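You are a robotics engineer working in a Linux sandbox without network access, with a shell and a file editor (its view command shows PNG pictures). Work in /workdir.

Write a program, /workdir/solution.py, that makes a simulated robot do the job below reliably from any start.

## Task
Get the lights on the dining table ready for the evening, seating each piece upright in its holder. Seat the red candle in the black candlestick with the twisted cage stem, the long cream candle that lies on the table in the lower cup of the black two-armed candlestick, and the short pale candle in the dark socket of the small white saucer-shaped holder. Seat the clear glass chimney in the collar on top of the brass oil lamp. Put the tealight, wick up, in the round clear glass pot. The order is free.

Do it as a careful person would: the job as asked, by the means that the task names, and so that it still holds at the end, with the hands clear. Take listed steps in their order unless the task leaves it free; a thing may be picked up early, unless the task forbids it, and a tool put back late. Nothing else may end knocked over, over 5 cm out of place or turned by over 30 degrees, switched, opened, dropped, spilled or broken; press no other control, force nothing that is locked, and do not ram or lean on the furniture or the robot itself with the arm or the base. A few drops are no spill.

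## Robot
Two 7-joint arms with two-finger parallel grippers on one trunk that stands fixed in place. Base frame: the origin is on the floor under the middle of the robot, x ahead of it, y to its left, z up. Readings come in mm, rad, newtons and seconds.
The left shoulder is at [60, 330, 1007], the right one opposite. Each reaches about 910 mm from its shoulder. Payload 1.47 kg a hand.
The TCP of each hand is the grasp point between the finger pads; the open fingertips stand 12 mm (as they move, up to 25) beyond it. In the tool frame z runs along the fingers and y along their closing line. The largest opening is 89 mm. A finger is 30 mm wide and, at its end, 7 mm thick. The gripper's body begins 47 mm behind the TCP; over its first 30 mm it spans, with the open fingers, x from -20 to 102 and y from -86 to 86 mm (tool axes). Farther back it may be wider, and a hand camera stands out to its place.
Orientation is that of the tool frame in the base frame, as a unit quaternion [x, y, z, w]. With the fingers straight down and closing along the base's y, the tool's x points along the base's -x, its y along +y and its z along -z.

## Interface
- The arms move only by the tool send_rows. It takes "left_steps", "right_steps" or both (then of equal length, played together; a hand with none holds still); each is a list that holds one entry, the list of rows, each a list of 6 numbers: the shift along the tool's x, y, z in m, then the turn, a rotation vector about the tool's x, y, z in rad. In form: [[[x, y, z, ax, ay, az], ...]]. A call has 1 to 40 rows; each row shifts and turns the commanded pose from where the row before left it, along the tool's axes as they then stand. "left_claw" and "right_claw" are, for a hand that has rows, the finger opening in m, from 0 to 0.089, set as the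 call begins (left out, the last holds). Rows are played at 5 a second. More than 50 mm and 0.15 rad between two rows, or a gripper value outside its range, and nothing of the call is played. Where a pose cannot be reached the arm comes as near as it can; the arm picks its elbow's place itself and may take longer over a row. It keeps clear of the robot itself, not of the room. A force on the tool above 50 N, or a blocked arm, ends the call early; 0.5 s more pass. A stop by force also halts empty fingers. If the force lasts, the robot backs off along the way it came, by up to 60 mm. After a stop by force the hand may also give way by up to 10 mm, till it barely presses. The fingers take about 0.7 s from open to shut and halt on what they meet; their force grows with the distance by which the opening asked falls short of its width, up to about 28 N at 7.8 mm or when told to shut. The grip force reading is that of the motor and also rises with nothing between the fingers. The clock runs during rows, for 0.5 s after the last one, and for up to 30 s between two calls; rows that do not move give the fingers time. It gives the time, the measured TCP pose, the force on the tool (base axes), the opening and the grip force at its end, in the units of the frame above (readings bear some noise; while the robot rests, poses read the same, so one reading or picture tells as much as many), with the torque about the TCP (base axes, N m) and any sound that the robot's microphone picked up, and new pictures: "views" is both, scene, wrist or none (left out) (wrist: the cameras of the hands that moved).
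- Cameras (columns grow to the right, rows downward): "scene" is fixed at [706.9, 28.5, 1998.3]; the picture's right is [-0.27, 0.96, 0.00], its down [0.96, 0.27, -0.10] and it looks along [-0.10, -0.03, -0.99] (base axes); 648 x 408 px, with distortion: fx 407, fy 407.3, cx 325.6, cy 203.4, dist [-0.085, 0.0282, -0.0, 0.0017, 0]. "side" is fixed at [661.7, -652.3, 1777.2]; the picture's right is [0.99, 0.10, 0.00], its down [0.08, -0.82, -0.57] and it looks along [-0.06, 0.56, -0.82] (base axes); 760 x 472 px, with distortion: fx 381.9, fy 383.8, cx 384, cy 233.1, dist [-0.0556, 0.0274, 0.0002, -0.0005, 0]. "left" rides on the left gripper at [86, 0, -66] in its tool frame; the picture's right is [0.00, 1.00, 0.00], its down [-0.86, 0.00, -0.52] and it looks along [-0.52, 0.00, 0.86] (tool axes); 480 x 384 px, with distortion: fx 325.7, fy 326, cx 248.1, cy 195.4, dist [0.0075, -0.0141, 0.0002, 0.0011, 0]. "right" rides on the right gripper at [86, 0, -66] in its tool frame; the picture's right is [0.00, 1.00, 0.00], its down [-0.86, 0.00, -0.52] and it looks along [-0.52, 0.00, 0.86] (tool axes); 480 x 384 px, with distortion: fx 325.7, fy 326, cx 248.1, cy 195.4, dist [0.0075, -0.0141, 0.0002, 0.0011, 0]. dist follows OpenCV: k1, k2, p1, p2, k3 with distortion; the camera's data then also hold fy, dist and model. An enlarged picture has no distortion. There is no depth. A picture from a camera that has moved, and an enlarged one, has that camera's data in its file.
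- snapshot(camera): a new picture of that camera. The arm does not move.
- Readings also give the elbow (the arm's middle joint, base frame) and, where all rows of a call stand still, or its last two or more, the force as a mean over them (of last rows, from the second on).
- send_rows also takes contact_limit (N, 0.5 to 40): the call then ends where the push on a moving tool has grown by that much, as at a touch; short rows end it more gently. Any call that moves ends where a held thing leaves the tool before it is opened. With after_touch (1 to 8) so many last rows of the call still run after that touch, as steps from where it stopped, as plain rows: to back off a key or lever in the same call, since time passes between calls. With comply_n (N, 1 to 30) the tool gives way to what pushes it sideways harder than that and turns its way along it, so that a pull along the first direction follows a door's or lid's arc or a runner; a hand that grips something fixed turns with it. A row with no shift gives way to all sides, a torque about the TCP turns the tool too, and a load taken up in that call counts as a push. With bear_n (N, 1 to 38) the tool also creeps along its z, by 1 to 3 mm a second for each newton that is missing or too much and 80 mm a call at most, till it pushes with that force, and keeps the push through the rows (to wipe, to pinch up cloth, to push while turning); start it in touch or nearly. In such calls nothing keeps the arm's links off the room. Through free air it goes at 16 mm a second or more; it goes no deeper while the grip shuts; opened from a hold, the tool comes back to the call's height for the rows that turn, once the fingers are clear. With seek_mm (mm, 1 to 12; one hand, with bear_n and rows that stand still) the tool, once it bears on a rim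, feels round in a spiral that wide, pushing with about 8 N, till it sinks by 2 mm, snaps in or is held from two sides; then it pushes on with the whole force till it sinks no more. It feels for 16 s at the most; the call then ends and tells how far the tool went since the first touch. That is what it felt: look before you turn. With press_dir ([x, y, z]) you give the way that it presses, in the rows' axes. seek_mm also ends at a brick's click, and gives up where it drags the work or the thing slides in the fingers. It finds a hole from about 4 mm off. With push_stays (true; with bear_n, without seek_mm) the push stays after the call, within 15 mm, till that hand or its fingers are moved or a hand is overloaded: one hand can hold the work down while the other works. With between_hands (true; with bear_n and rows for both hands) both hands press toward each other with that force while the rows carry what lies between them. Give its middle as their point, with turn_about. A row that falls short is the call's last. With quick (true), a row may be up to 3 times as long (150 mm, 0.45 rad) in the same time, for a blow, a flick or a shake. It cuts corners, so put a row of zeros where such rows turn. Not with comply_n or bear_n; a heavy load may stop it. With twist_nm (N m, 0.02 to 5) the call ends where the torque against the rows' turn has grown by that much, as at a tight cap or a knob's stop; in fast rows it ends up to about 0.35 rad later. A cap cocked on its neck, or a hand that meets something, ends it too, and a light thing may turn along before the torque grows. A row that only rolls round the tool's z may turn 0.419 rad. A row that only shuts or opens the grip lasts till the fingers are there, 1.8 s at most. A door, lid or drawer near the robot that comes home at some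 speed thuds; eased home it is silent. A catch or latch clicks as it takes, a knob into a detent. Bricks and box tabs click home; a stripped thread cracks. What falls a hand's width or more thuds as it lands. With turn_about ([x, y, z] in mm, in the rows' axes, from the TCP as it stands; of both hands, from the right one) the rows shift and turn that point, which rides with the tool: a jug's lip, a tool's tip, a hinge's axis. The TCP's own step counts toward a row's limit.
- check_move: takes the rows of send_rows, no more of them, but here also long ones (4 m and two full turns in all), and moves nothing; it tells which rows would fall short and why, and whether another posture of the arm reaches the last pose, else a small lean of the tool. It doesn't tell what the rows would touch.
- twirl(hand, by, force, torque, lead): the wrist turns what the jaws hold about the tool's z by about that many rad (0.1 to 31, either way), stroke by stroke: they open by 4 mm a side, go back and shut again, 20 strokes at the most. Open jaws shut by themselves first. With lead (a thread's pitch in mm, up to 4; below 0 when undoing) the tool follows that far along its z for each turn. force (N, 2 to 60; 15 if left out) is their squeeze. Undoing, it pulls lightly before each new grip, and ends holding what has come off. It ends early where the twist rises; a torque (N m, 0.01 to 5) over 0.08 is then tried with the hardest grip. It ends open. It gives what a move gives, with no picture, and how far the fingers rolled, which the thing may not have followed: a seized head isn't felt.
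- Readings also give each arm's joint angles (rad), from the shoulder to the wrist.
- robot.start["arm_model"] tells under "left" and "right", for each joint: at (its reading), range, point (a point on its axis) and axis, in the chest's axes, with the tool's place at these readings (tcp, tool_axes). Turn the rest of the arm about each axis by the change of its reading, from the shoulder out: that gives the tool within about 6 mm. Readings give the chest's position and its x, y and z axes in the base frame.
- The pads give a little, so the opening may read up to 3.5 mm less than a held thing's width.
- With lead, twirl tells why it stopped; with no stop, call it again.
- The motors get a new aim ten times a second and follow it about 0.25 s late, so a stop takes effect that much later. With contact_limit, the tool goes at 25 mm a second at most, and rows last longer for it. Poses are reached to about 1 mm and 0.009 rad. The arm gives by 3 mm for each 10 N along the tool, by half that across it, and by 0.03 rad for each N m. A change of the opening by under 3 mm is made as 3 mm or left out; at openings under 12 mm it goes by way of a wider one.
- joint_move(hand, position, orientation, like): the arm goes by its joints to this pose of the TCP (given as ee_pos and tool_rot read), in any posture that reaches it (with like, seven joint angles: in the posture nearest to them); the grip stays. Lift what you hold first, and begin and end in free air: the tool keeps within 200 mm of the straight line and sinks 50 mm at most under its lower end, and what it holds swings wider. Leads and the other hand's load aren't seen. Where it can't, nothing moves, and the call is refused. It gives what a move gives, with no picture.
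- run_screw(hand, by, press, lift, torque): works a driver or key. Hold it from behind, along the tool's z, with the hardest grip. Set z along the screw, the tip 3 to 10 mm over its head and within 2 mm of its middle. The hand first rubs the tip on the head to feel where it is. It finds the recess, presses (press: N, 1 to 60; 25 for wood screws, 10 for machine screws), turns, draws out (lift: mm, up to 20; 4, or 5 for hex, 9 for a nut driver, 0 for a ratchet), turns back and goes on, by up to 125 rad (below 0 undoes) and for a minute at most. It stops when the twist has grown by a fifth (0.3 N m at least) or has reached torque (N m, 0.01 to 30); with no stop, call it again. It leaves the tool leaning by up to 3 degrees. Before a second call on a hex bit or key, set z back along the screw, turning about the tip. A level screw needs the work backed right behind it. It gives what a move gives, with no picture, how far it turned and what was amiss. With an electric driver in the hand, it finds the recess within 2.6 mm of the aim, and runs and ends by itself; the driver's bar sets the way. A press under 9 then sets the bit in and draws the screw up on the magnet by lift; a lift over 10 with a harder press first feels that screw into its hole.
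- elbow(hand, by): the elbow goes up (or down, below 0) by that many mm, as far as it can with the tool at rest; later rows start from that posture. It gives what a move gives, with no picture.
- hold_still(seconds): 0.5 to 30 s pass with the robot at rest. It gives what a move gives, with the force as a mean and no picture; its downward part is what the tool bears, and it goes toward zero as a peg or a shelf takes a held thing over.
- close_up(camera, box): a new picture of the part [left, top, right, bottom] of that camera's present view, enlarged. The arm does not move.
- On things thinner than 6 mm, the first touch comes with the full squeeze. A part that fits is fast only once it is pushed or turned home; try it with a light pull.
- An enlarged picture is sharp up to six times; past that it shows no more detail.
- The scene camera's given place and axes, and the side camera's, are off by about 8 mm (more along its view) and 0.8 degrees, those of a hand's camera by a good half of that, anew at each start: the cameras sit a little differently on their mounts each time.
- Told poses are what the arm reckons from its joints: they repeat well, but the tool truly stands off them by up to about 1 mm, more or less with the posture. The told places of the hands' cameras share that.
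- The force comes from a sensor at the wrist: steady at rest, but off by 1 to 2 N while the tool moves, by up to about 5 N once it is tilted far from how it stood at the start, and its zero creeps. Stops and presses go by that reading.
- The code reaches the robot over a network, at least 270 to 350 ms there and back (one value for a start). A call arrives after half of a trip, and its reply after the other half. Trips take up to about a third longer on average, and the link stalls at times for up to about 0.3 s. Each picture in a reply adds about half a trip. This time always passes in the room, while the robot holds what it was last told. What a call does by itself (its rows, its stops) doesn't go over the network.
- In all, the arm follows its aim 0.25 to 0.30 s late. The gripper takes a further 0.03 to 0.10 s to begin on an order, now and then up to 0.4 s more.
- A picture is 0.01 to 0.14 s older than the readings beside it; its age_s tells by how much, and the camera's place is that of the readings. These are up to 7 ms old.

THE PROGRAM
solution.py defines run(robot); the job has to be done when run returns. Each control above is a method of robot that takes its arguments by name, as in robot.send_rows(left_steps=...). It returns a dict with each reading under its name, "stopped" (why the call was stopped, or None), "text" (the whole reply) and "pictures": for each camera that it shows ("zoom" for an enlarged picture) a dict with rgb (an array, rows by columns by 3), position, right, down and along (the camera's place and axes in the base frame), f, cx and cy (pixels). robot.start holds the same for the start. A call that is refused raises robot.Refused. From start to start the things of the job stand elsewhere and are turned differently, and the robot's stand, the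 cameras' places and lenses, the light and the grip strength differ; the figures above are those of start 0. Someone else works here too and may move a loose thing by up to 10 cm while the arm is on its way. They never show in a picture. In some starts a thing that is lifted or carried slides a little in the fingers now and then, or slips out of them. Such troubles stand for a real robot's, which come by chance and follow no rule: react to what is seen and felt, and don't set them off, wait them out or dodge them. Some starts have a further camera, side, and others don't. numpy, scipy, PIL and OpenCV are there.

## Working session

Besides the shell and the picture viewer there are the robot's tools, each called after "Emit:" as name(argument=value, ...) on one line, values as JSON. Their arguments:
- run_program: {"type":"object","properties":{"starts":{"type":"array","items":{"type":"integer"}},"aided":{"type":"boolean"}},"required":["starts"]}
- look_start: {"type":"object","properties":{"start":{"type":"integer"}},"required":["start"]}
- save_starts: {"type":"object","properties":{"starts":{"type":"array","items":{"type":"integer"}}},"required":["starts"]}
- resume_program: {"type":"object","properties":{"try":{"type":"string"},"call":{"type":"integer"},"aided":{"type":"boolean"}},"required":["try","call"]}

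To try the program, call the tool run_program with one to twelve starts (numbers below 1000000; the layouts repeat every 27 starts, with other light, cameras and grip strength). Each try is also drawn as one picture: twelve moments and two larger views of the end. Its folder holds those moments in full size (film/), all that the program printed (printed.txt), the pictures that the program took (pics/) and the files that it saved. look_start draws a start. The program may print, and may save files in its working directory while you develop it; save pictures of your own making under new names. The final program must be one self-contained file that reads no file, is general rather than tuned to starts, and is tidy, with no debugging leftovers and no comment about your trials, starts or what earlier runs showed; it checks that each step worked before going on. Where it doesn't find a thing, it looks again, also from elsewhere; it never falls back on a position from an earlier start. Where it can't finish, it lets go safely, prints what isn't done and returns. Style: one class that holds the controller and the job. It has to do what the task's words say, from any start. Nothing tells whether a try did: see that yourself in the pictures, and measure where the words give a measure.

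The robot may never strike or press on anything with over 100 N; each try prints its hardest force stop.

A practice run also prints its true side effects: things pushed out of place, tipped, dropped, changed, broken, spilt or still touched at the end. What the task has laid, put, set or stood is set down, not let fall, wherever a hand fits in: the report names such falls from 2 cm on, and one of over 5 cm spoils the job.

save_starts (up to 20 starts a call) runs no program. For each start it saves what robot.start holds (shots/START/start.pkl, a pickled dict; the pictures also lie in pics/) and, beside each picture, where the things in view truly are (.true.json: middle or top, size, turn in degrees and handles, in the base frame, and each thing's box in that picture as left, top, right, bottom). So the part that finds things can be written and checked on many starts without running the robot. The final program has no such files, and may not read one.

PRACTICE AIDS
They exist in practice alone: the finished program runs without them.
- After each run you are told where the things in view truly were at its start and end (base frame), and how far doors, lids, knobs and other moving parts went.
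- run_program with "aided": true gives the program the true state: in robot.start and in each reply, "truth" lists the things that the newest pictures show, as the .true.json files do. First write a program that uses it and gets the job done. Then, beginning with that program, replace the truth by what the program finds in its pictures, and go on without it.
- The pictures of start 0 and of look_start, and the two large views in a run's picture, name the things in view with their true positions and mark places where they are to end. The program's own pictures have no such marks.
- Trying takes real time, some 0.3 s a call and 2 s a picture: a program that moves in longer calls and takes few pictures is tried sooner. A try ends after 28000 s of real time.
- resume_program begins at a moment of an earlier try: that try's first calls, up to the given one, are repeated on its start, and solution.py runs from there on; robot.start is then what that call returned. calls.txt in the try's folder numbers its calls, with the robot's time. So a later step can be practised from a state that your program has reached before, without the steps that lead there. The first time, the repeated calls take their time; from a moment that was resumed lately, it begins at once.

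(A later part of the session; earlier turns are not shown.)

Emit:
run_program(starts=[1,3,4,5,6,7], aided=true)

```text
start 1: the program ran to its end; ended at 491 s after 254 calls; force stops 0; side effects: none; picture: runs/017_start1/film.png
truly, at the start (base frame, mm): spare candle middle [580.0, 30.0, 770.0], turned 180.0 degrees; twisted candlestick socket top [860.0, 350.0, 995.0], turned 180.0 degrees; spare candle middle [660.0, -50.0, 770.0], turned 180.0 degrees; twin candlestick low socket top [834.0, 168.0, 1006.0], turned 180.0 degrees; candle middle [590.0, 395.0, 770.0], turned 180.0 degrees; chamberstick socket top [710.0, 290.0, 772.0], turned 120.0 degrees; lamp chimney middle [586.0, 191.0, 845.0], turned 98.0 degrees; lamp gallery top [740.0, 50.0, 900.0], turned 180.0 degrees; tealight middle [574.0, -297.0, 767.0], turned 124.0 degrees; glass pot top [871.0, -251.0, 768.0], turned 97.0 degrees
truly, at the end (base frame, mm): spare candle middle [859.0, 350.0, 1095.0], turned 76.0 degrees; twisted candlestick socket top [860.0, 350.0, 995.0], turned 180.0 degrees; spare candle middle [834.0, 168.0, 1106.0], turned 62.0 degrees; twin candlestick low socket top [834.0, 168.0, 1006.0], turned 180.0 degrees; candle middle [711.0, 289.0, 837.0], turned 87.0 degrees; chamberstick socket top [710.0, 290.0, 772.0], turned 120.0 degrees; lamp chimney middle [741.0, 51.0, 985.0], turned 125.0 degrees; lamp gallery top [740.0, 50.0, 900.0], turned 180.0 degrees; tealight middle [880.0, -255.0, 775.0], turned 131.0 degrees; glass pot top [871.0, -251.0, 768.0], turned 97.0 degrees
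truly, parts that move: lamp wick wheel turns from 0 (shut) to 90 (open) degrees: 0 at the start, 0 to 0 on the way, 0 at the end
All five pieces are seated.

start 3: the program ran to its end; ended at 425 s after 220 calls; force stops 0; side effects: none; picture: runs/017_start3/film.png
truly, at the start (base frame, mm): spare candle middle [630.0, 30.0, 770.0], turned 180.0 degrees; twisted candlestick socket top [910.0, 350.0, 995.0], turned 180.0 degrees; spare candle middle [710.0, -50.0, 770.0], turned 180.0 degrees; twin candlestick low socket top [884.0, 167.0, 1006.0], turned 180.0 degrees; candle middle [640.0, 395.0, 770.0], turned 180.0 degrees; chamberstick socket top [760.0, 290.0, 772.0], turned 120.0 degrees; lamp chimney middle [722.0, 174.0, 845.0], turned 99.0 degrees; lamp gallery top [790.0, 50.0, 900.0], turned 180.0 degrees; tealight middle [857.0, -319.0, 767.0], turned -141.0 degrees; glass pot top [860.0, -210.0, 768.0], turned 179.0 degrees
truly, at the end (base frame, mm): spare candle middle [910.0, 349.0, 1095.0], turned 89.0 degrees; twisted candlestick socket top [910.0, 350.0, 995.0], turned 180.0 degrees; spare candle middle [885.0, 167.0, 1106.0], turned 63.0 degrees; twin candlestick low socket top [884.0, 167.0, 1006.0], turned 180.0 degrees; candle middle [759.0, 291.0, 837.0], turned 40.0 degrees; chamberstick socket top [760.0, 290.0, 772.0], turned 120.0 degrees; lamp chimney middle [791.0, 50.0, 985.0], turned 106.0 degrees; lamp gallery top [790.0, 50.0, 900.0], turned 180.0 degrees; tealight middle [872.0, -211.0, 775.0], turned -164.0 degrees; glass pot top [860.0, -210.0, 768.0], turned 180.0 degrees
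truly, parts that move: lamp wick wheel turns from 0 (shut) to 90 (open) degrees: 0 at the start, 0 to 0 on the way, 0 at the end
All five pieces are seated.

start 4: the program ran to its end; ended at 454 s after 229 calls; force stops 0; side effects: none; picture: runs/017_start4/film.png
truly, at the start (base frame, mm): spare candle middle [580.0, -20.0, 770.0], turned 180.0 degrees; twisted candlestick socket top [860.0, 300.0, 995.0], turned 180.0 degrees; spare candle middle [660.0, -100.0, 770.0], turned 180.0 degrees; twin candlestick low socket top [834.0, 118.0, 1006.0], turned 180.0 degrees; candle middle [590.0, 345.0, 770.0], turned 180.0 degrees; chamberstick socket top [710.0, 240.0, 772.0], turned 120.0 degrees; lamp chimney middle [643.0, 62.0, 845.0], turned 90.0 degrees; lamp gallery top [740.0, 0.0, 900.0], turned 180.0 degrees; tealight middle [809.0, -423.0, 767.0], turned 21.0 degrees; glass pot top [818.0, -257.0, 768.0], turned -10.0 degrees
truly, at the end (base frame, mm): spare candle middle [861.0, 298.0, 1095.0], turned 89.0 degrees; twisted candlestick socket top [860.0, 300.0, 995.0], turned 180.0 degrees; spare candle middle [834.0, 117.0, 1106.0], turned 59.0 degrees; twin candlestick low socket top [834.0, 118.0, 1006.0], turned 180.0 degrees; candle middle [710.0, 239.0, 837.0], turned 34.0 degrees; chamberstick socket top [710.0, 240.0, 772.0], turned 120.0 degrees; lamp chimney middle [740.0, 0.0, 985.0], turned 107.0 degrees; lamp gallery top [740.0, 0.0, 900.0], turned 180.0 degrees; tealight middle [824.0, -250.0, 775.0], turned 25.0 degrees; glass pot top [817.0, -257.0, 768.0], turned -10.0 degrees
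truly, parts that move: lamp wick wheel turns from 0 (shut) to 90 (open) degrees: 0 at the start, 0 to 0 on the way, 0 at the end
All five pieces are seated.

start 5: the program ran to its end; ended at 431 s after 219 calls; force stops 0; side effects: none; picture: runs/017_start5/film.png
truly, at the start (base frame, mm): spare candle middle [580.0, -20.0, 770.0], turned 180.0 degrees; twisted candlestick socket top [860.0, 300.0, 995.0], turned 180.0 degrees; spare candle middle [660.0, -100.0, 770.0], turned 180.0 degrees; twin candlestick low socket top [834.0, 118.0, 1006.0], turned 180.0 degrees; candle middle [590.0, 345.0, 770.0], turned 180.0 degrees; chamberstick socket top [710.0, 240.0, 772.0], turned 120.0 degrees; lamp chimney middle [557.0, 147.0, 845.0], turned -148.0 degrees; lamp gallery top [740.0, 0.0, 900.0], turned 180.0 degrees; tealight middle [715.0, -338.0, 767.0], turned 68.0 degrees; glass pot top [860.0, -372.0, 768.0], turned 170.0 degrees
truly, at the end (base frame, mm): spare candle middle [860.0, 299.0, 1095.0], turned 64.0 degrees; twisted candlestick socket top [860.0, 300.0, 995.0], turned 180.0 degrees; spare candle middle [833.0, 118.0, 1106.0], turned 59.0 degrees; twin candlestick low socket top [834.0, 118.0, 1006.0], turned 180.0 degrees; candle middle [709.0, 240.0, 837.0], turned 34.0 degrees; chamberstick socket top [710.0, 240.0, 772.0], turned 120.0 degrees; lamp chimney middle [741.0, -1.0, 985.0], turned -121.0 degrees; lamp gallery top [740.0, 0.0, 900.0], turned 180.0 degrees; tealight middle [875.0, -366.0, 775.0], turned 64.0 degrees; glass pot top [860.0, -373.0, 768.0], turned 171.0 degrees
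truly, parts that move: lamp wick wheel turns from 0 (shut) to 90 (open) degrees: 0 at the start, 0 to 0 on the way, 0 at the end
All five pieces are seated.

start 6: the program ran to its end; ended at 449 s after 223 calls; force stops 0; side effects: none; picture: runs/017_start6/film.png
truly, at the start (base frame, mm): spare candle middle [580.0, -20.0, 770.0], turned -180.0 degrees; twisted candlestick socket top [860.0, 300.0, 995.0], turned -180.0 degrees; spare candle middle [660.0, -100.0, 770.0], turned -180.0 degrees; twin candlestick low socket top [834.0, 118.0, 1006.0], turned 180.0 degrees; candle middle [590.0, 345.0, 770.0], turned -180.0 degrees; chamberstick socket top [710.0, 240.0, 772.0], turned 120.0 degrees; lamp chimney middle [586.0, 230.0, 845.0], turned -172.0 degrees; lamp gallery top [740.0, 0.0, 900.0], turned 180.0 degrees; tealight middle [811.0, -431.0, 767.0], turned -86.0 degrees; glass pot top [793.0, -188.0, 768.0], turned -69.0 degrees
truly, at the end (base frame, mm): spare candle middle [859.0, 300.0, 1095.0], turned 81.0 degrees; twisted candlestick socket top [860.0, 300.0, 995.0], turned -180.0 degrees; spare candle middle [833.0, 117.0, 1106.0], turned 59.0 degrees; twin candlestick low socket top [834.0, 118.0, 1006.0], turned -180.0 degrees; candle middle [710.0, 240.0, 837.0], turned 35.0 degrees; chamberstick socket top [710.0, 240.0, 772.0], turned 120.0 degrees; lamp chimney middle [741.0, -1.0, 985.0], turned -132.0 degrees; lamp gallery top [740.0, 0.0, 900.0], turned -180.0 degrees; tealight middle [802.0, -193.0, 775.0], turned -62.0 degrees; glass pot top [793.0, -189.0, 768.0], turned -69.0 degrees
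truly, parts that move: lamp wick wheel turns from 0 (shut) to 90 (open) degrees: 0 at the start, 0 to 0 on the way, 0 at the end
All five pieces are seated.

start 7: the program ran to its end; ended at 528 s after 278 calls; force stops 0; side effects: none; picture: runs/017_start7/film.png
truly, at the start (base frame, mm): spare candle middle [580.0, -20.0, 770.0], turned 180.0 degrees; twisted candlestick socket top [860.0, 300.0, 995.0], turned 180.0 degrees; spare candle middle [660.0, -100.0, 770.0], turned 180.0 degrees; twin candlestick low socket top [834.0, 118.0, 1006.0], turned 180.0 degrees; candle middle [590.0, 345.0, 770.0], turned 180.0 degrees; chamberstick socket top [710.0, 240.0, 772.0], turned 120.0 degrees; lamp chimney middle [740.0, 109.0, 845.0], turned -112.0 degrees; lamp gallery top [740.0, 0.0, 900.0], turned 180.0 degrees; tealight middle [788.0, -402.0, 767.0], turned 122.0 degrees; glass pot top [895.0, -338.0, 768.0], turned 95.0 degrees
truly, at the end (base frame, mm): spare candle middle [860.0, 301.0, 1095.0], turned 71.0 degrees; twisted candlestick socket top [860.0, 300.0, 995.0], turned 180.0 degrees; spare candle middle [834.0, 118.0, 1106.0], turned 58.0 degrees; twin candlestick low socket top [834.0, 118.0, 1006.0], turned 180.0 degrees; candle middle [710.0, 240.0, 837.0], turned 35.0 degrees; chamberstick socket top [710.0, 240.0, 772.0], turned 120.0 degrees; lamp chimney middle [742.0, 0.0, 985.0], turned -95.0 degrees; lamp gallery top [740.0, 0.0, 900.0], turned 180.0 degrees; tealight middle [905.0, -346.0, 775.0], turned 128.0 degrees; glass pot top [895.0, -338.0, 768.0], turned 95.0 degrees
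truly, parts that move: lamp wick wheel turns from 0 (shut) to 90 (open) degrees: 0 at the start, 0 to 0 on the way, 0 at the end
Setback: the short candle slipped out of the fingers
All five pieces are seated.
```

```bash
cd /workdir; grep "TRUTH\|!!\|SOUND\|relocate [a-z ]* True\|measure False" runs/017_*/dev.txt | cut -c10-170; echo; sed -n '/direct short/,/in_holder short/p' runs/017_start7/dev.txt | cut -c1-200; grep -h -B1 -A0 "lower" runs/017_*/dev.txt | grep lower | awk '{printf "%s ", $4}'; echo; grep -h "take teal" runs/017_*/dev.txt | cut -c1-60
```

```text
start1/dev.txt:[220 436s]   TRUTH moved tealight [ 574. -297.  767.] [ 619. -377.  767.] 0 120.0
start1/dev.txt:[223 436s]  relocate tealight True [0.84 0.71] (array([2.4, 1.8, 0. ]), 0)
start1/dev.txt:[223 436s]  relocate tealight True [0. 0.] (array([2.4, 1.8, 0. ]), 0)
start1/dev.txt:[249 482s]   TRUTH moved tealight [ 881. -250.  810.] [ 880. -255.  775.] 0 131.0
start3/dev.txt:[215 418s]   TRUTH moved tealight [ 870. -204.  811.] [ 872. -211.  775.] 0 -164.0
start4/dev.txt:[198 400s]   TRUTH moved tealight [ 809. -423.  767.] [ 846. -386.  767.] 0 25.0
start4/dev.txt:[199 400s]  relocate tealight True [0.97 1.  ] (array([ 0.8,  0.7, -2.4]), 0)
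start4/dev.txt:[224 446s]   TRUTH moved tealight [ 825. -250.  807.] [ 824. -250.  775.] 0 25.0
start5/dev.txt:[214 423s]   TRUTH moved tealight [ 870. -373.  805.] [ 875. -366.  775.] 0 64.0
start6/dev.txt:[218 441s]   TRUTH moved tealight [ 801. -186.  801.] [ 802. -193.  775.] 0 -62.0
start7/dev.txt:[81 167s] !! short candle the short candle slipped out of the fingers
start7/dev.txt:[119 241s]   TRUTH moved short candle [590. 350. 770.] [604. 258. 770.] 90 -179.0
start7/dev.txt:[120 241s]  relocate short candle True [1.   0.54] (array([-0.1, -1.4, -0.1]), 90)
start7/dev.txt:[273 521s]   TRUTH moved tealight [ 905. -338.  809.] [ 905. -346.  775.] 0 128.0

[70 144s] direct short candle (np.float64(1.65), 'left')
[70 144s] take short candle left 28.0 75 0.0 [-0.37  0.54  0.15  1.87  0.51  0.91 -2.15]
[75 153s]  relocate short candle False [1.   1.66] (array([-0.3, -0.7, -0.1]), 90)
[77 157s]  relocate short candle False [1. 1.] (array([-0.4, -0.7, -0.1]), 90)
[81 167s]   stopped send_rows stopped in row 6 (left hand): the held thing left the tool; the commanded p
[81 167s] !! short candle the short candle slipped out of the fingers
[111 219s] looked 758.9 516.0 missing set()
[113 219s] direct short candle (np.float64(1.9), 'left')
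[113 219s] take short candle left 28.0 75 0.0 [-0.37  0.54  0.15  1.88  0.51  0.92 -2.16]
[118 237s]  relocate short candle False [1.  1.7] (array([-0.4, -0.1, -0.1]), 90)
[119 241s]   TRUTH moved short candle [590. 350. 770.] [604. 258. 770.] 90 -179.0
[120 241s]  relocate short candle True [1.   0.54] (array([-0.1, -1.4, -0.1]), 90)
[121 246s]  took False 44.5
[124 249s] direct short candle (np.float64(4.29), 'left')
[124 249s] relay None
[124 249s] take short candle left 28.0 100 0.0 [-0.    0.54 -0.12  1.87  0.71  0.92 -2.16]
[129 254s]  relocate short candle False [1.   1.73] (array([-0.2, -0.7, -0.1]), 90)
[131 259s]  relocate short candle False [1.   0.96] (array([-0.4, -1. , -0.1]), 90)
[135 268s]  took True 22.1
[140 275s]  relocate saucer False [0.99 1.  ] (array([ 1.1,  0.2, -1.1]), 0)
[145 287s]  measure True [0.98 0.98 0.97 0.79] 0.82 [-0.06 -0.39 -0.  ] [-1.14 -0.47  0.45] | off [ 0.3   0.82 52.4 ] err [-0.7 -0.3 -1.2] 0 [-0.  -0.2 -0.6]
[148 291s]  measure True [0.99 0.99 0.99 0.99] 0.92 [-0.07  0.09  0.  ] [ 0.05 -0.3   0.32] | off [ 0.19 -0.1  32.2 ] err [ 0.3 -0.7 -1.1] 0 [-0.  -0.5 -0.3]
[150 300s]   stopped send_rows stopped in row 27 (left hand): the force on the tool changed by as much as 
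[150 300s]  lower -1.3 [0.6, -0.5, 0.1]
[155 305s]  in_holder short candle True 0.98 1.8 [ 0.65 -0.52 -0.65] [-0. -0.] (array([710., 240., 837.]), 0, 35.0)
0.3 -0.5 0.4 -1.6 31.6 0.8 -1.0 -0.1 -1.3 32.0 1.6 -0.9 -0.2 -0.6 30.8 1.2 -0.7 -0.3 -1.9 26.2 0.3 -0.7 -0.1 -0.7 22.5 0.7 -1.3 -0.3 -1.3 33.5 
[214 425s] take tealight right 52.0 5 75.0 [-0.03  0.44 -0.1
[226 440s] take tealight right 52.0 5 0.0 [-0.21  0.46  0.07
[193 378s] take tealight right 52.0 5 45.0 [-0.21  1.17  0.2
[192 389s] take tealight right 68.0 5 0.0 [-0.15  0.99  0.03
[202 404s] take tealight right 60.0 5 30.0 [-0.19  1.11  0.1
[192 381s] take tealight right 60.0 5 0.0 [-0.01  0.63  0.  
[196 397s] take tealight right 68.0 5 -15.0 [-0.09  0.99 -0.
[251 483s] take tealight right 52.0 5 0.0 [-0.18  0.82  0.11
```

Emit:
run_program(starts=[8,9,10,11,12,13,14,15,16,17], aided=true)

```text
start 8: the program ran to its end; ended at 422 s after 224 calls; force stops 0; side effects: none; picture: runs/018_start8/film.png
truly, at the start (base frame, mm): spare candle middle [630.0, -20.0, 770.0], turned 180.0 degrees; twisted candlestick socket top [910.0, 300.0, 995.0], turned 180.0 degrees; spare candle middle [710.0, -100.0, 770.0], turned 180.0 degrees; twin candlestick low socket top [884.0, 117.0, 1006.0], turned 180.0 degrees; candle middle [640.0, 345.0, 770.0], turned 180.0 degrees; chamberstick socket top [760.0, 240.0, 772.0], turned 120.0 degrees; lamp chimney middle [604.0, 219.0, 845.0], turned -58.0 degrees; lamp gallery top [790.0, 0.0, 900.0], turned 180.0 degrees; tealight middle [850.0, -480.0, 767.0], turned 152.0 degrees; glass pot top [784.0, -331.0, 768.0], turned 55.0 degrees
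truly, at the end (base frame, mm): spare candle middle [910.0, 300.0, 1095.0], turned 80.0 degrees; twisted candlestick socket top [910.0, 300.0, 995.0], turned 180.0 degrees; spare candle middle [884.0, 117.0, 1106.0], turned 60.0 degrees; twin candlestick low socket top [884.0, 117.0, 1006.0], turned 180.0 degrees; candle middle [760.0, 240.0, 837.0], turned 35.0 degrees; chamberstick socket top [760.0, 240.0, 772.0], turned 120.0 degrees; lamp chimney middle [790.0, -2.0, 985.0], turned -20.0 degrees; lamp gallery top [790.0, 0.0, 900.0], turned 180.0 degrees; tealight middle [795.0, -332.0, 775.0], turned 170.0 degrees; glass pot top [784.0, -332.0, 768.0], turned 55.0 degrees
truly, parts that move: lamp wick wheel turns from 0 (shut) to 90 (open) degrees: 0 at the start, 0 to 0 on the way, 0 at the end
All five pieces are seated.

start 9: the program ran to its end; ended at 427 s after 218 calls; force stops 0; side effects: none; picture: runs/018_start9/film.png
truly, at the start (base frame, mm): spare candle middle [580.0, -70.0, 770.0], turned 180.0 degrees; twisted candlestick socket top [860.0, 250.0, 995.0], turned 180.0 degrees; spare candle middle [660.0, -150.0, 770.0], turned 180.0 degrees; twin candlestick low socket top [834.0, 68.0, 1006.0], turned 180.0 degrees; candle middle [590.0, 295.0, 770.0], turned 180.0 degrees; chamberstick socket top [710.0, 190.0, 772.0], turned 120.0 degrees; lamp chimney middle [660.0, 60.0, 845.0], turned 85.0 degrees; lamp gallery top [740.0, -50.0, 900.0], turned 180.0 degrees; tealight middle [646.0, -418.0, 767.0], turned 133.0 degrees; glass pot top [644.0, -317.0, 768.0], turned -178.0 degrees
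truly, at the end (base frame, mm): spare candle middle [860.0, 249.0, 1095.0], turned 75.0 degrees; twisted candlestick socket top [860.0, 250.0, 995.0], turned 180.0 degrees; spare candle middle [834.0, 67.0, 1106.0], turned 56.0 degrees; twin candlestick low socket top [834.0, 68.0, 1006.0], turned 180.0 degrees; candle middle [709.0, 190.0, 837.0], turned 30.0 degrees; chamberstick socket top [710.0, 190.0, 772.0], turned 120.0 degrees; lamp chimney middle [740.0, -50.0, 985.0], turned 105.0 degrees; lamp gallery top [740.0, -50.0, 900.0], turned 180.0 degrees; tealight middle [651.0, -313.0, 775.0], turned 104.0 degrees; glass pot top [644.0, -317.0, 768.0], turned -178.0 degrees
truly, parts that move: lamp wick wheel turns from 0 (shut) to 90 (open) degrees: 0 at the start, 0 to 0 on the way, 0 at the end
All five pieces are seated.

start 10: the program ran to its end; ended at 426 s after 220 calls; force stops 0; side effects: none; picture: runs/018_start10/film.png
truly, at the start (base frame, mm): spare candle middle [630.0, 30.0, 770.0], turned 180.0 degrees; twisted candlestick socket top [910.0, 350.0, 995.0], turned 180.0 degrees; spare candle middle [710.0, -50.0, 770.0], turned 180.0 degrees; twin candlestick low socket top [884.0, 167.0, 1006.0], turned 180.0 degrees; candle middle [640.0, 395.0, 770.0], turned 180.0 degrees; chamberstick socket top [760.0, 290.0, 772.0], turned 120.0 degrees; lamp chimney middle [790.0, 163.0, 845.0], turned -112.0 degrees; lamp gallery top [790.0, 50.0, 900.0], turned 180.0 degrees; tealight middle [793.0, -136.0, 767.0], turned 41.0 degrees; glass pot top [887.0, -296.0, 768.0], turned 92.0 degrees
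truly, at the end (base frame, mm): spare candle middle [910.0, 349.0, 1095.0], turned 70.0 degrees; twisted candlestick socket top [910.0, 350.0, 995.0], turned 180.0 degrees; spare candle middle [885.0, 167.0, 1106.0], turned 51.0 degrees; twin candlestick low socket top [884.0, 167.0, 1006.0], turned 180.0 degrees; candle middle [761.0, 290.0, 837.0], turned 45.0 degrees; chamberstick socket top [760.0, 290.0, 772.0], turned 120.0 degrees; lamp chimney middle [790.0, 49.0, 985.0], turned -90.0 degrees; lamp gallery top [790.0, 50.0, 900.0], turned 180.0 degrees; tealight middle [897.0, -289.0, 775.0], turned 40.0 degrees; glass pot top [887.0, -296.0, 768.0], turned 92.0 degrees
truly, parts that move: lamp wick wheel turns from 0 (shut) to 90 (open) degrees: 0 at the start, 0 to 0 on the way, 0 at the end
All five pieces are seated.

start 11: the program ran to its end; ended at 466 s after 243 calls; force stops 0; side effects: none; picture: runs/018_start11/film.png
truly, at the start (base frame, mm): spare candle middle [580.0, 30.0, 770.0], turned 180.0 degrees; twisted candlestick socket top [860.0, 350.0, 995.0], turned 180.0 degrees; spare candle middle [660.0, -50.0, 770.0], turned 180.0 degrees; twin candlestick low socket top [834.0, 168.0, 1006.0], turned 180.0 degrees; candle middle [590.0, 395.0, 770.0], turned 180.0 degrees; chamberstick socket top [710.0, 290.0, 772.0], turned 120.0 degrees; lamp chimney middle [690.0, 152.0, 845.0], turned 59.0 degrees; lamp gallery top [740.0, 50.0, 900.0], turned 180.0 degrees; tealight middle [630.0, -227.0, 767.0], turned 77.0 degrees; glass pot top [871.0, -250.0, 768.0], turned 34.0 degrees
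truly, at the end (base frame, mm): spare candle middle [860.0, 349.0, 1095.0], turned 75.0 degrees; twisted candlestick socket top [860.0, 350.0, 995.0], turned 180.0 degrees; spare candle middle [834.0, 167.0, 1106.0], turned 62.0 degrees; twin candlestick low socket top [834.0, 168.0, 1006.0], turned 180.0 degrees; candle middle [711.0, 289.0, 837.0], turned 38.0 degrees; chamberstick socket top [710.0, 290.0, 772.0], turned 120.0 degrees; lamp chimney middle [741.0, 50.0, 985.0], turned 81.0 degrees; lamp gallery top [740.0, 50.0, 900.0], turned 180.0 degrees; tealight middle [880.0, -250.0, 775.0], turned 58.0 degrees; glass pot top [871.0, -250.0, 768.0], turned 34.0 degrees
truly, parts that move: lamp wick wheel turns from 0 (shut) to 90 (open) degrees: 0 at the start, 0 to 0 on the way, 0 at the end
All five pieces are seated.

start 12: the program ran to its end; ended at 460 s after 242 calls; force stops 0; side effects: none; picture: runs/018_start12/film.png
truly, at the start (base frame, mm): spare candle middle [580.0, 30.0, 770.0], turned 180.0 degrees; twisted candlestick socket top [860.0, 350.0, 995.0], turned 180.0 degrees; spare candle middle [660.0, -50.0, 770.0], turned 180.0 degrees; twin candlestick low socket top [834.0, 168.0, 1006.0], turned 180.0 degrees; candle middle [590.0, 395.0, 770.0], turned 180.0 degrees; chamberstick socket top [710.0, 290.0, 772.0], turned 120.0 degrees; lamp chimney middle [586.0, 183.0, 845.0], turned 135.0 degrees; lamp gallery top [740.0, 50.0, 900.0], turned 180.0 degrees; tealight middle [660.0, -299.0, 767.0], turned -120.0 degrees; glass pot top [833.0, -163.0, 768.0], turned 153.0 degrees
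truly, at the end (base frame, mm): spare candle middle [861.0, 350.0, 1095.0], turned 76.0 degrees; twisted candlestick socket top [860.0, 350.0, 995.0], turned 180.0 degrees; spare candle middle [835.0, 168.0, 1106.0], turned 62.0 degrees; twin candlestick low socket top [834.0, 168.0, 1006.0], turned 180.0 degrees; candle middle [710.0, 289.0, 837.0], turned 38.0 degrees; chamberstick socket top [710.0, 290.0, 772.0], turned 120.0 degrees; lamp chimney middle [741.0, 50.0, 985.0], turned 164.0 degrees; lamp gallery top [740.0, 50.0, 900.0], turned 180.0 degrees; tealight middle [837.0, -157.0, 775.0], turned -117.0 degrees; glass pot top [833.0, -163.0, 768.0], turned 153.0 degrees
truly, parts that move: lamp wick wheel turns from 0 (shut) to 90 (open) degrees: 0 at the start, 0 to 0 on the way, 0 at the end
All five pieces are seated.

start 13: the program ran to its end; ended at 508 s after 260 calls; force stops 0; side effects: none; picture: runs/018_start13/film.png
truly, at the start (base frame, mm): spare candle middle [580.0, -70.0, 770.0], turned 180.0 degrees; twisted candlestick socket top [860.0, 250.0, 995.0], turned 180.0 degrees; spare candle middle [660.0, -150.0, 770.0], turned 180.0 degrees; twin candlestick low socket top [834.0, 68.0, 1006.0], turned 180.0 degrees; candle middle [590.0, 295.0, 770.0], turned 180.0 degrees; chamberstick socket top [710.0, 190.0, 772.0], turned 120.0 degrees; lamp chimney middle [544.0, 87.0, 845.0], turned 76.0 degrees; lamp gallery top [740.0, -50.0, 900.0], turned 180.0 degrees; tealight middle [606.0, -479.0, 767.0], turned -97.0 degrees; glass pot top [871.0, -384.0, 768.0], turned -153.0 degrees
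truly, at the end (base frame, mm): spare candle middle [860.0, 249.0, 1095.0], turned 69.0 degrees; twisted candlestick socket top [860.0, 250.0, 995.0], turned 180.0 degrees; spare candle middle [834.0, 67.0, 1106.0], turned 55.0 degrees; twin candlestick low socket top [834.0, 68.0, 1006.0], turned 180.0 degrees; candle middle [711.0, 190.0, 837.0], turned 30.0 degrees; chamberstick socket top [710.0, 190.0, 772.0], turned 120.0 degrees; lamp chimney middle [740.0, -52.0, 985.0], turned 39.0 degrees; lamp gallery top [740.0, -50.0, 900.0], turned 180.0 degrees; tealight middle [879.0, -386.0, 775.0], turned -34.0 degrees; glass pot top [871.0, -384.0, 768.0], turned -153.0 degrees
truly, parts that move: lamp wick wheel turns from 0 (shut) to 90 (open) degrees: 0 at the start, 0 to 0 on the way, 0 at the end
Setback: the short candle is no longer where it was
All five pieces are seated.

start 14: the program ran to its end; ended at 439 s after 219 calls; force stops 0; side effects: none; picture: runs/018_start14/film.png
truly, at the start (base frame, mm): spare candle middle [580.0, -20.0, 770.0], turned 180.0 degrees; twisted candlestick socket top [860.0, 300.0, 995.0], turned 180.0 degrees; spare candle middle [660.0, -100.0, 770.0], turned 180.0 degrees; twin candlestick low socket top [834.0, 118.0, 1006.0], turned 180.0 degrees; candle middle [590.0, 345.0, 770.0], turned 180.0 degrees; chamberstick socket top [710.0, 240.0, 772.0], turned 120.0 degrees; lamp chimney middle [553.0, 188.0, 845.0], turned -108.0 degrees; lamp gallery top [740.0, 0.0, 900.0], turned 180.0 degrees; tealight middle [897.0, -369.0, 767.0], turned 106.0 degrees; glass pot top [820.0, -144.0, 768.0], turned 112.0 degrees
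truly, at the end (base frame, mm): spare candle middle [860.0, 301.0, 1095.0], turned 72.0 degrees; twisted candlestick socket top [860.0, 300.0, 995.0], turned 180.0 degrees; spare candle middle [833.0, 118.0, 1106.0], turned 58.0 degrees; twin candlestick low socket top [834.0, 118.0, 1006.0], turned 180.0 degrees; candle middle [711.0, 240.0, 837.0], turned 34.0 degrees; chamberstick socket top [710.0, 240.0, 772.0], turned 120.0 degrees; lamp chimney middle [741.0, -1.0, 985.0], turned -71.0 degrees; lamp gallery top [740.0, 0.0, 900.0], turned 180.0 degrees; tealight middle [824.0, -139.0, 775.0], turned 114.0 degrees; glass pot top [820.0, -144.0, 768.0], turned 112.0 degrees
truly, parts that move: lamp wick wheel turns from 0 (shut) to 90 (open) degrees: 0 at the start, 0 to 0 on the way, 0 at the end
All five pieces are seated.

start 15: the program ran to its end; ended at 404 s after 204 calls; force stops 0; side effects: none; picture: runs/018_start15/film.png
truly, at the start (base frame, mm): spare candle middle [580.0, -120.0, 770.0], turned 180.0 degrees; twisted candlestick socket top [860.0, 200.0, 995.0], turned 180.0 degrees; spare candle middle [660.0, -200.0, 770.0], turned 180.0 degrees; twin candlestick low socket top [834.0, 18.0, 1006.0], turned 180.0 degrees; candle middle [590.0, 245.0, 770.0], turned 180.0 degrees; chamberstick socket top [710.0, 140.0, 772.0], turned 120.0 degrees; lamp chimney middle [588.0, 71.0, 845.0], turned -171.0 degrees; lamp gallery top [740.0, -100.0, 900.0], turned 180.0 degrees; tealight middle [646.0, -440.0, 767.0], turned 7.0 degrees; glass pot top [947.0, -209.0, 768.0], turned -5.0 degrees
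truly, at the end (base frame, mm): spare candle middle [859.0, 199.0, 1095.0], turned 59.0 degrees; twisted candlestick socket top [860.0, 200.0, 995.0], turned 180.0 degrees; spare candle middle [833.0, 18.0, 1106.0], turned 100.0 degrees; twin candlestick low socket top [834.0, 18.0, 1006.0], turned 180.0 degrees; candle middle [709.0, 140.0, 837.0], turned 26.0 degrees; chamberstick socket top [710.0, 140.0, 772.0], turned 120.0 degrees; lamp chimney middle [739.0, -100.0, 985.0], turned 136.0 degrees; lamp gallery top [740.0, -100.0, 900.0], turned 180.0 degrees; tealight middle [646.0, -440.0, 767.0], turned 7.0 degrees; glass pot top [947.0, -209.0, 768.0], turned -5.0 degrees
truly, parts that move: lamp wick wheel turns from 0 (shut) to 90 (open) degrees: 0 at the start, 0 to 0 on the way, 0 at the end
Setback: no hand can take it and seat it
Setback: no hand can take it and seat it
Setback: no hand can take it and seat it
Setback: no hand can take it and seat it
Setback: no hand can take it and seat it
Setback: no hand can take it and seat it
Not seated: tealight

start 16: the program ran to its end; ended at 424 s after 219 calls; force stops 0; side effects: none; picture: runs/018_start16/film.png
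truly, at the start (base frame, mm): spare candle middle [580.0, -20.0, 770.0], turned 180.0 degrees; twisted candlestick socket top [860.0, 300.0, 995.0], turned 180.0 degrees; spare candle middle [660.0, -100.0, 770.0], turned 180.0 degrees; twin candlestick low socket top [834.0, 118.0, 1006.0], turned 180.0 degrees; candle middle [590.0, 345.0, 770.0], turned 180.0 degrees; chamberstick socket top [710.0, 240.0, 772.0], turned 120.0 degrees; lamp chimney middle [657.0, 99.0, 845.0], turned -10.0 degrees; lamp gallery top [740.0, 0.0, 900.0], turned 180.0 degrees; tealight middle [693.0, -382.0, 767.0], turned 24.0 degrees; glass pot top [811.0, -148.0, 768.0], turned 108.0 degrees
truly, at the end (base frame, mm): spare candle middle [859.0, 300.0, 1095.0], turned 72.0 degrees; twisted candlestick socket top [860.0, 300.0, 995.0], turned 180.0 degrees; spare candle middle [834.0, 118.0, 1106.0], turned 58.0 degrees; twin candlestick low socket top [834.0, 118.0, 1006.0], turned 180.0 degrees; candle middle [710.0, 239.0, 837.0], turned 34.0 degrees; chamberstick socket top [710.0, 240.0, 772.0], turned 120.0 degrees; lamp chimney middle [741.0, 0.0, 985.0], turned 15.0 degrees; lamp gallery top [740.0, 0.0, 900.0], turned 180.0 degrees; tealight middle [815.0, -139.0, 775.0], turned 47.0 degrees; glass pot top [811.0, -148.0, 768.0], turned 109.0 degrees
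truly, parts that move: lamp wick wheel turns from 0 (shut) to 90 (open) degrees: 0 at the start, 0 to 0 on the way, 0 at the end
All five pieces are seated.

start 17: the program ran to its end; ended at 440 s after 220 calls; force stops 0; side effects: none; picture: runs/018_start17/film.png
truly, at the start (base frame, mm): spare candle middle [630.0, 30.0, 770.0], turned 180.0 degrees; twisted candlestick socket top [910.0, 350.0, 995.0], turned 180.0 degrees; spare candle middle [710.0, -50.0, 770.0], turned 180.0 degrees; twin candlestick low socket top [884.0, 167.0, 1006.0], turned 180.0 degrees; candle middle [640.0, 395.0, 770.0], turned 180.0 degrees; chamberstick socket top [760.0, 290.0, 772.0], turned 120.0 degrees; lamp chimney middle [659.0, 182.0, 845.0], turned -68.0 degrees; lamp gallery top [790.0, 50.0, 900.0], turned 180.0 degrees; tealight middle [697.0, -328.0, 767.0], turned 43.0 degrees; glass pot top [831.0, -229.0, 768.0], turned -74.0 degrees
truly, at the end (base frame, mm): spare candle middle [910.0, 349.0, 1095.0], turned 83.0 degrees; twisted candlestick socket top [910.0, 350.0, 995.0], turned 180.0 degrees; spare candle middle [884.0, 168.0, 1106.0], turned 75.0 degrees; twin candlestick low socket top [884.0, 167.0, 1006.0], turned 180.0 degrees; candle middle [761.0, 289.0, 837.0], turned 22.0 degrees; chamberstick socket top [760.0, 290.0, 772.0], turned 120.0 degrees; lamp chimney middle [790.0, 49.0, 985.0], turned -29.0 degrees; lamp gallery top [790.0, 50.0, 900.0], turned 180.0 degrees; tealight middle [845.0, -231.0, 775.0], turned 38.0 degrees; glass pot top [831.0, -230.0, 768.0], turned -74.0 degrees
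truly, parts that move: lamp wick wheel turns from 0 (shut) to 90 (open) degrees: 0 at the start, 0 to 0 on the way, 0 at the end
All five pieces are seated.
```

```bash
cd /workdir; cat solution.py; ls runs | tail -11 | tr '\n' ' '; echo; grep "TRUTH\|!!\|SOUND\|relocate [a-z ]* True\|measure False" runs/018_*/dev.txt | grep -v "775.\]" | cut -c10-170; echo; for d in runs/018_*; do echo -n "$(basename $d): "; grep -h " lower" $d/dev.txt | awk '{printf "%s ", $4}'; grep -h "take teal" $d/dev.txt | tail -1 | cut -d' ' -f5-8 | tr '\n' ' ';  grep -c "lay down" $d/dev.txt; done; grep -h "in_holder" runs/018_*/dev.txt runs/017_*/dev.txt | sed 's/ candle//' | awk '{a[$4]=a[$4]" "$6} END{for(k in a) print k,a[k]}'
```

```text
import sys; sys.path.insert(0,'/workdir')
from dev import run
017_start7 018_start10 018_start11 018_start12 018_start13 018_start14 018_start15 018_start16 018_start17 018_start8 018_start9 
start13/dev.txt:[72 158s]   TRUTH moved short candle [590. 295. 770.] [556. 339. 770.] 90 179.0
start13/dev.txt:[77 158s] !! short candle the short candle is no longer where it was
start15/dev.txt:[194 394s] !! tealight no hand can take it and seat it
start15/dev.txt:[196 394s] !! tealight no hand can take it and seat it
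start15/dev.txt:[198 394s] !! tealight no hand can take it and seat it
start15/dev.txt:[200 394s] !! tealight no hand can take it and seat it
start15/dev.txt:[202 394s] !! tealight no hand can take it and seat it
start15/dev.txt:[204 394s] !! tealight no hand can take it and seat it

018_start10: 0.7 -0.3 0.1 -1.3 32.6 right 52.0 5 15.0 1
018_start11: 0.9 -0.2 0.1 -0.9 34.4 right 52.0 5 15.0 2
018_start12: 0.4 -0.4 0.4 -1.3 27.4 right 60.0 5 0.0 2
018_start13: 1.1 0.1 0.3 -1.4 32.6 right 52.0 5 -75.0 1
018_start14: 1.7 -0.7 0.0 -1.9 33.2 right 52.0 5 0.0 1
018_start15: 4.0 -0.8 -0.1 -1.5 1
018_start16: 0.1 -0.5 0.0 -1.5 26.3 right 60.0 5 0.0 1
018_start17: -0.2 -0.0 1.1 -0.6 25.8 right 60.0 5 0.0 1
018_start8: 1.0 -0.6 -0.2 -1.7 26.7 right 60.0 5 -15.0 1
018_start9: 0.4 -0.7 -0.2 -1.4 23.4 right 68.0 5 75.0 1
chimney  0.63 0.59 0.73 0.73 0.64 0.47 0.71 0.57 0.67 0.63 0.61 0.72 0.72 0.63 0.69 0.5
tealight  0.98 0.99 0.98 0.94 0.96 0.99 1.0 0.93 0.96 0.97 1.0 0.94 0.98 0.91 0.97
red  0.98 0.99 0.99 0.98 0.99 0.97 0.97 0.97 0.97 0.97 0.99 0.98 0.97 0.97 0.98 0.98
cream  0.96 0.96 0.91 0.97 0.98 0.98 0.99 0.95 0.97 0.96 0.97 0.97 0.96 0.97 0.98 0.96
short  0.99 0.99 1.0 0.97 0.98 0.98 1.0 0.98 1.0 0.98 0.94 0.98 0.98 0.99 0.99 0.98
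```

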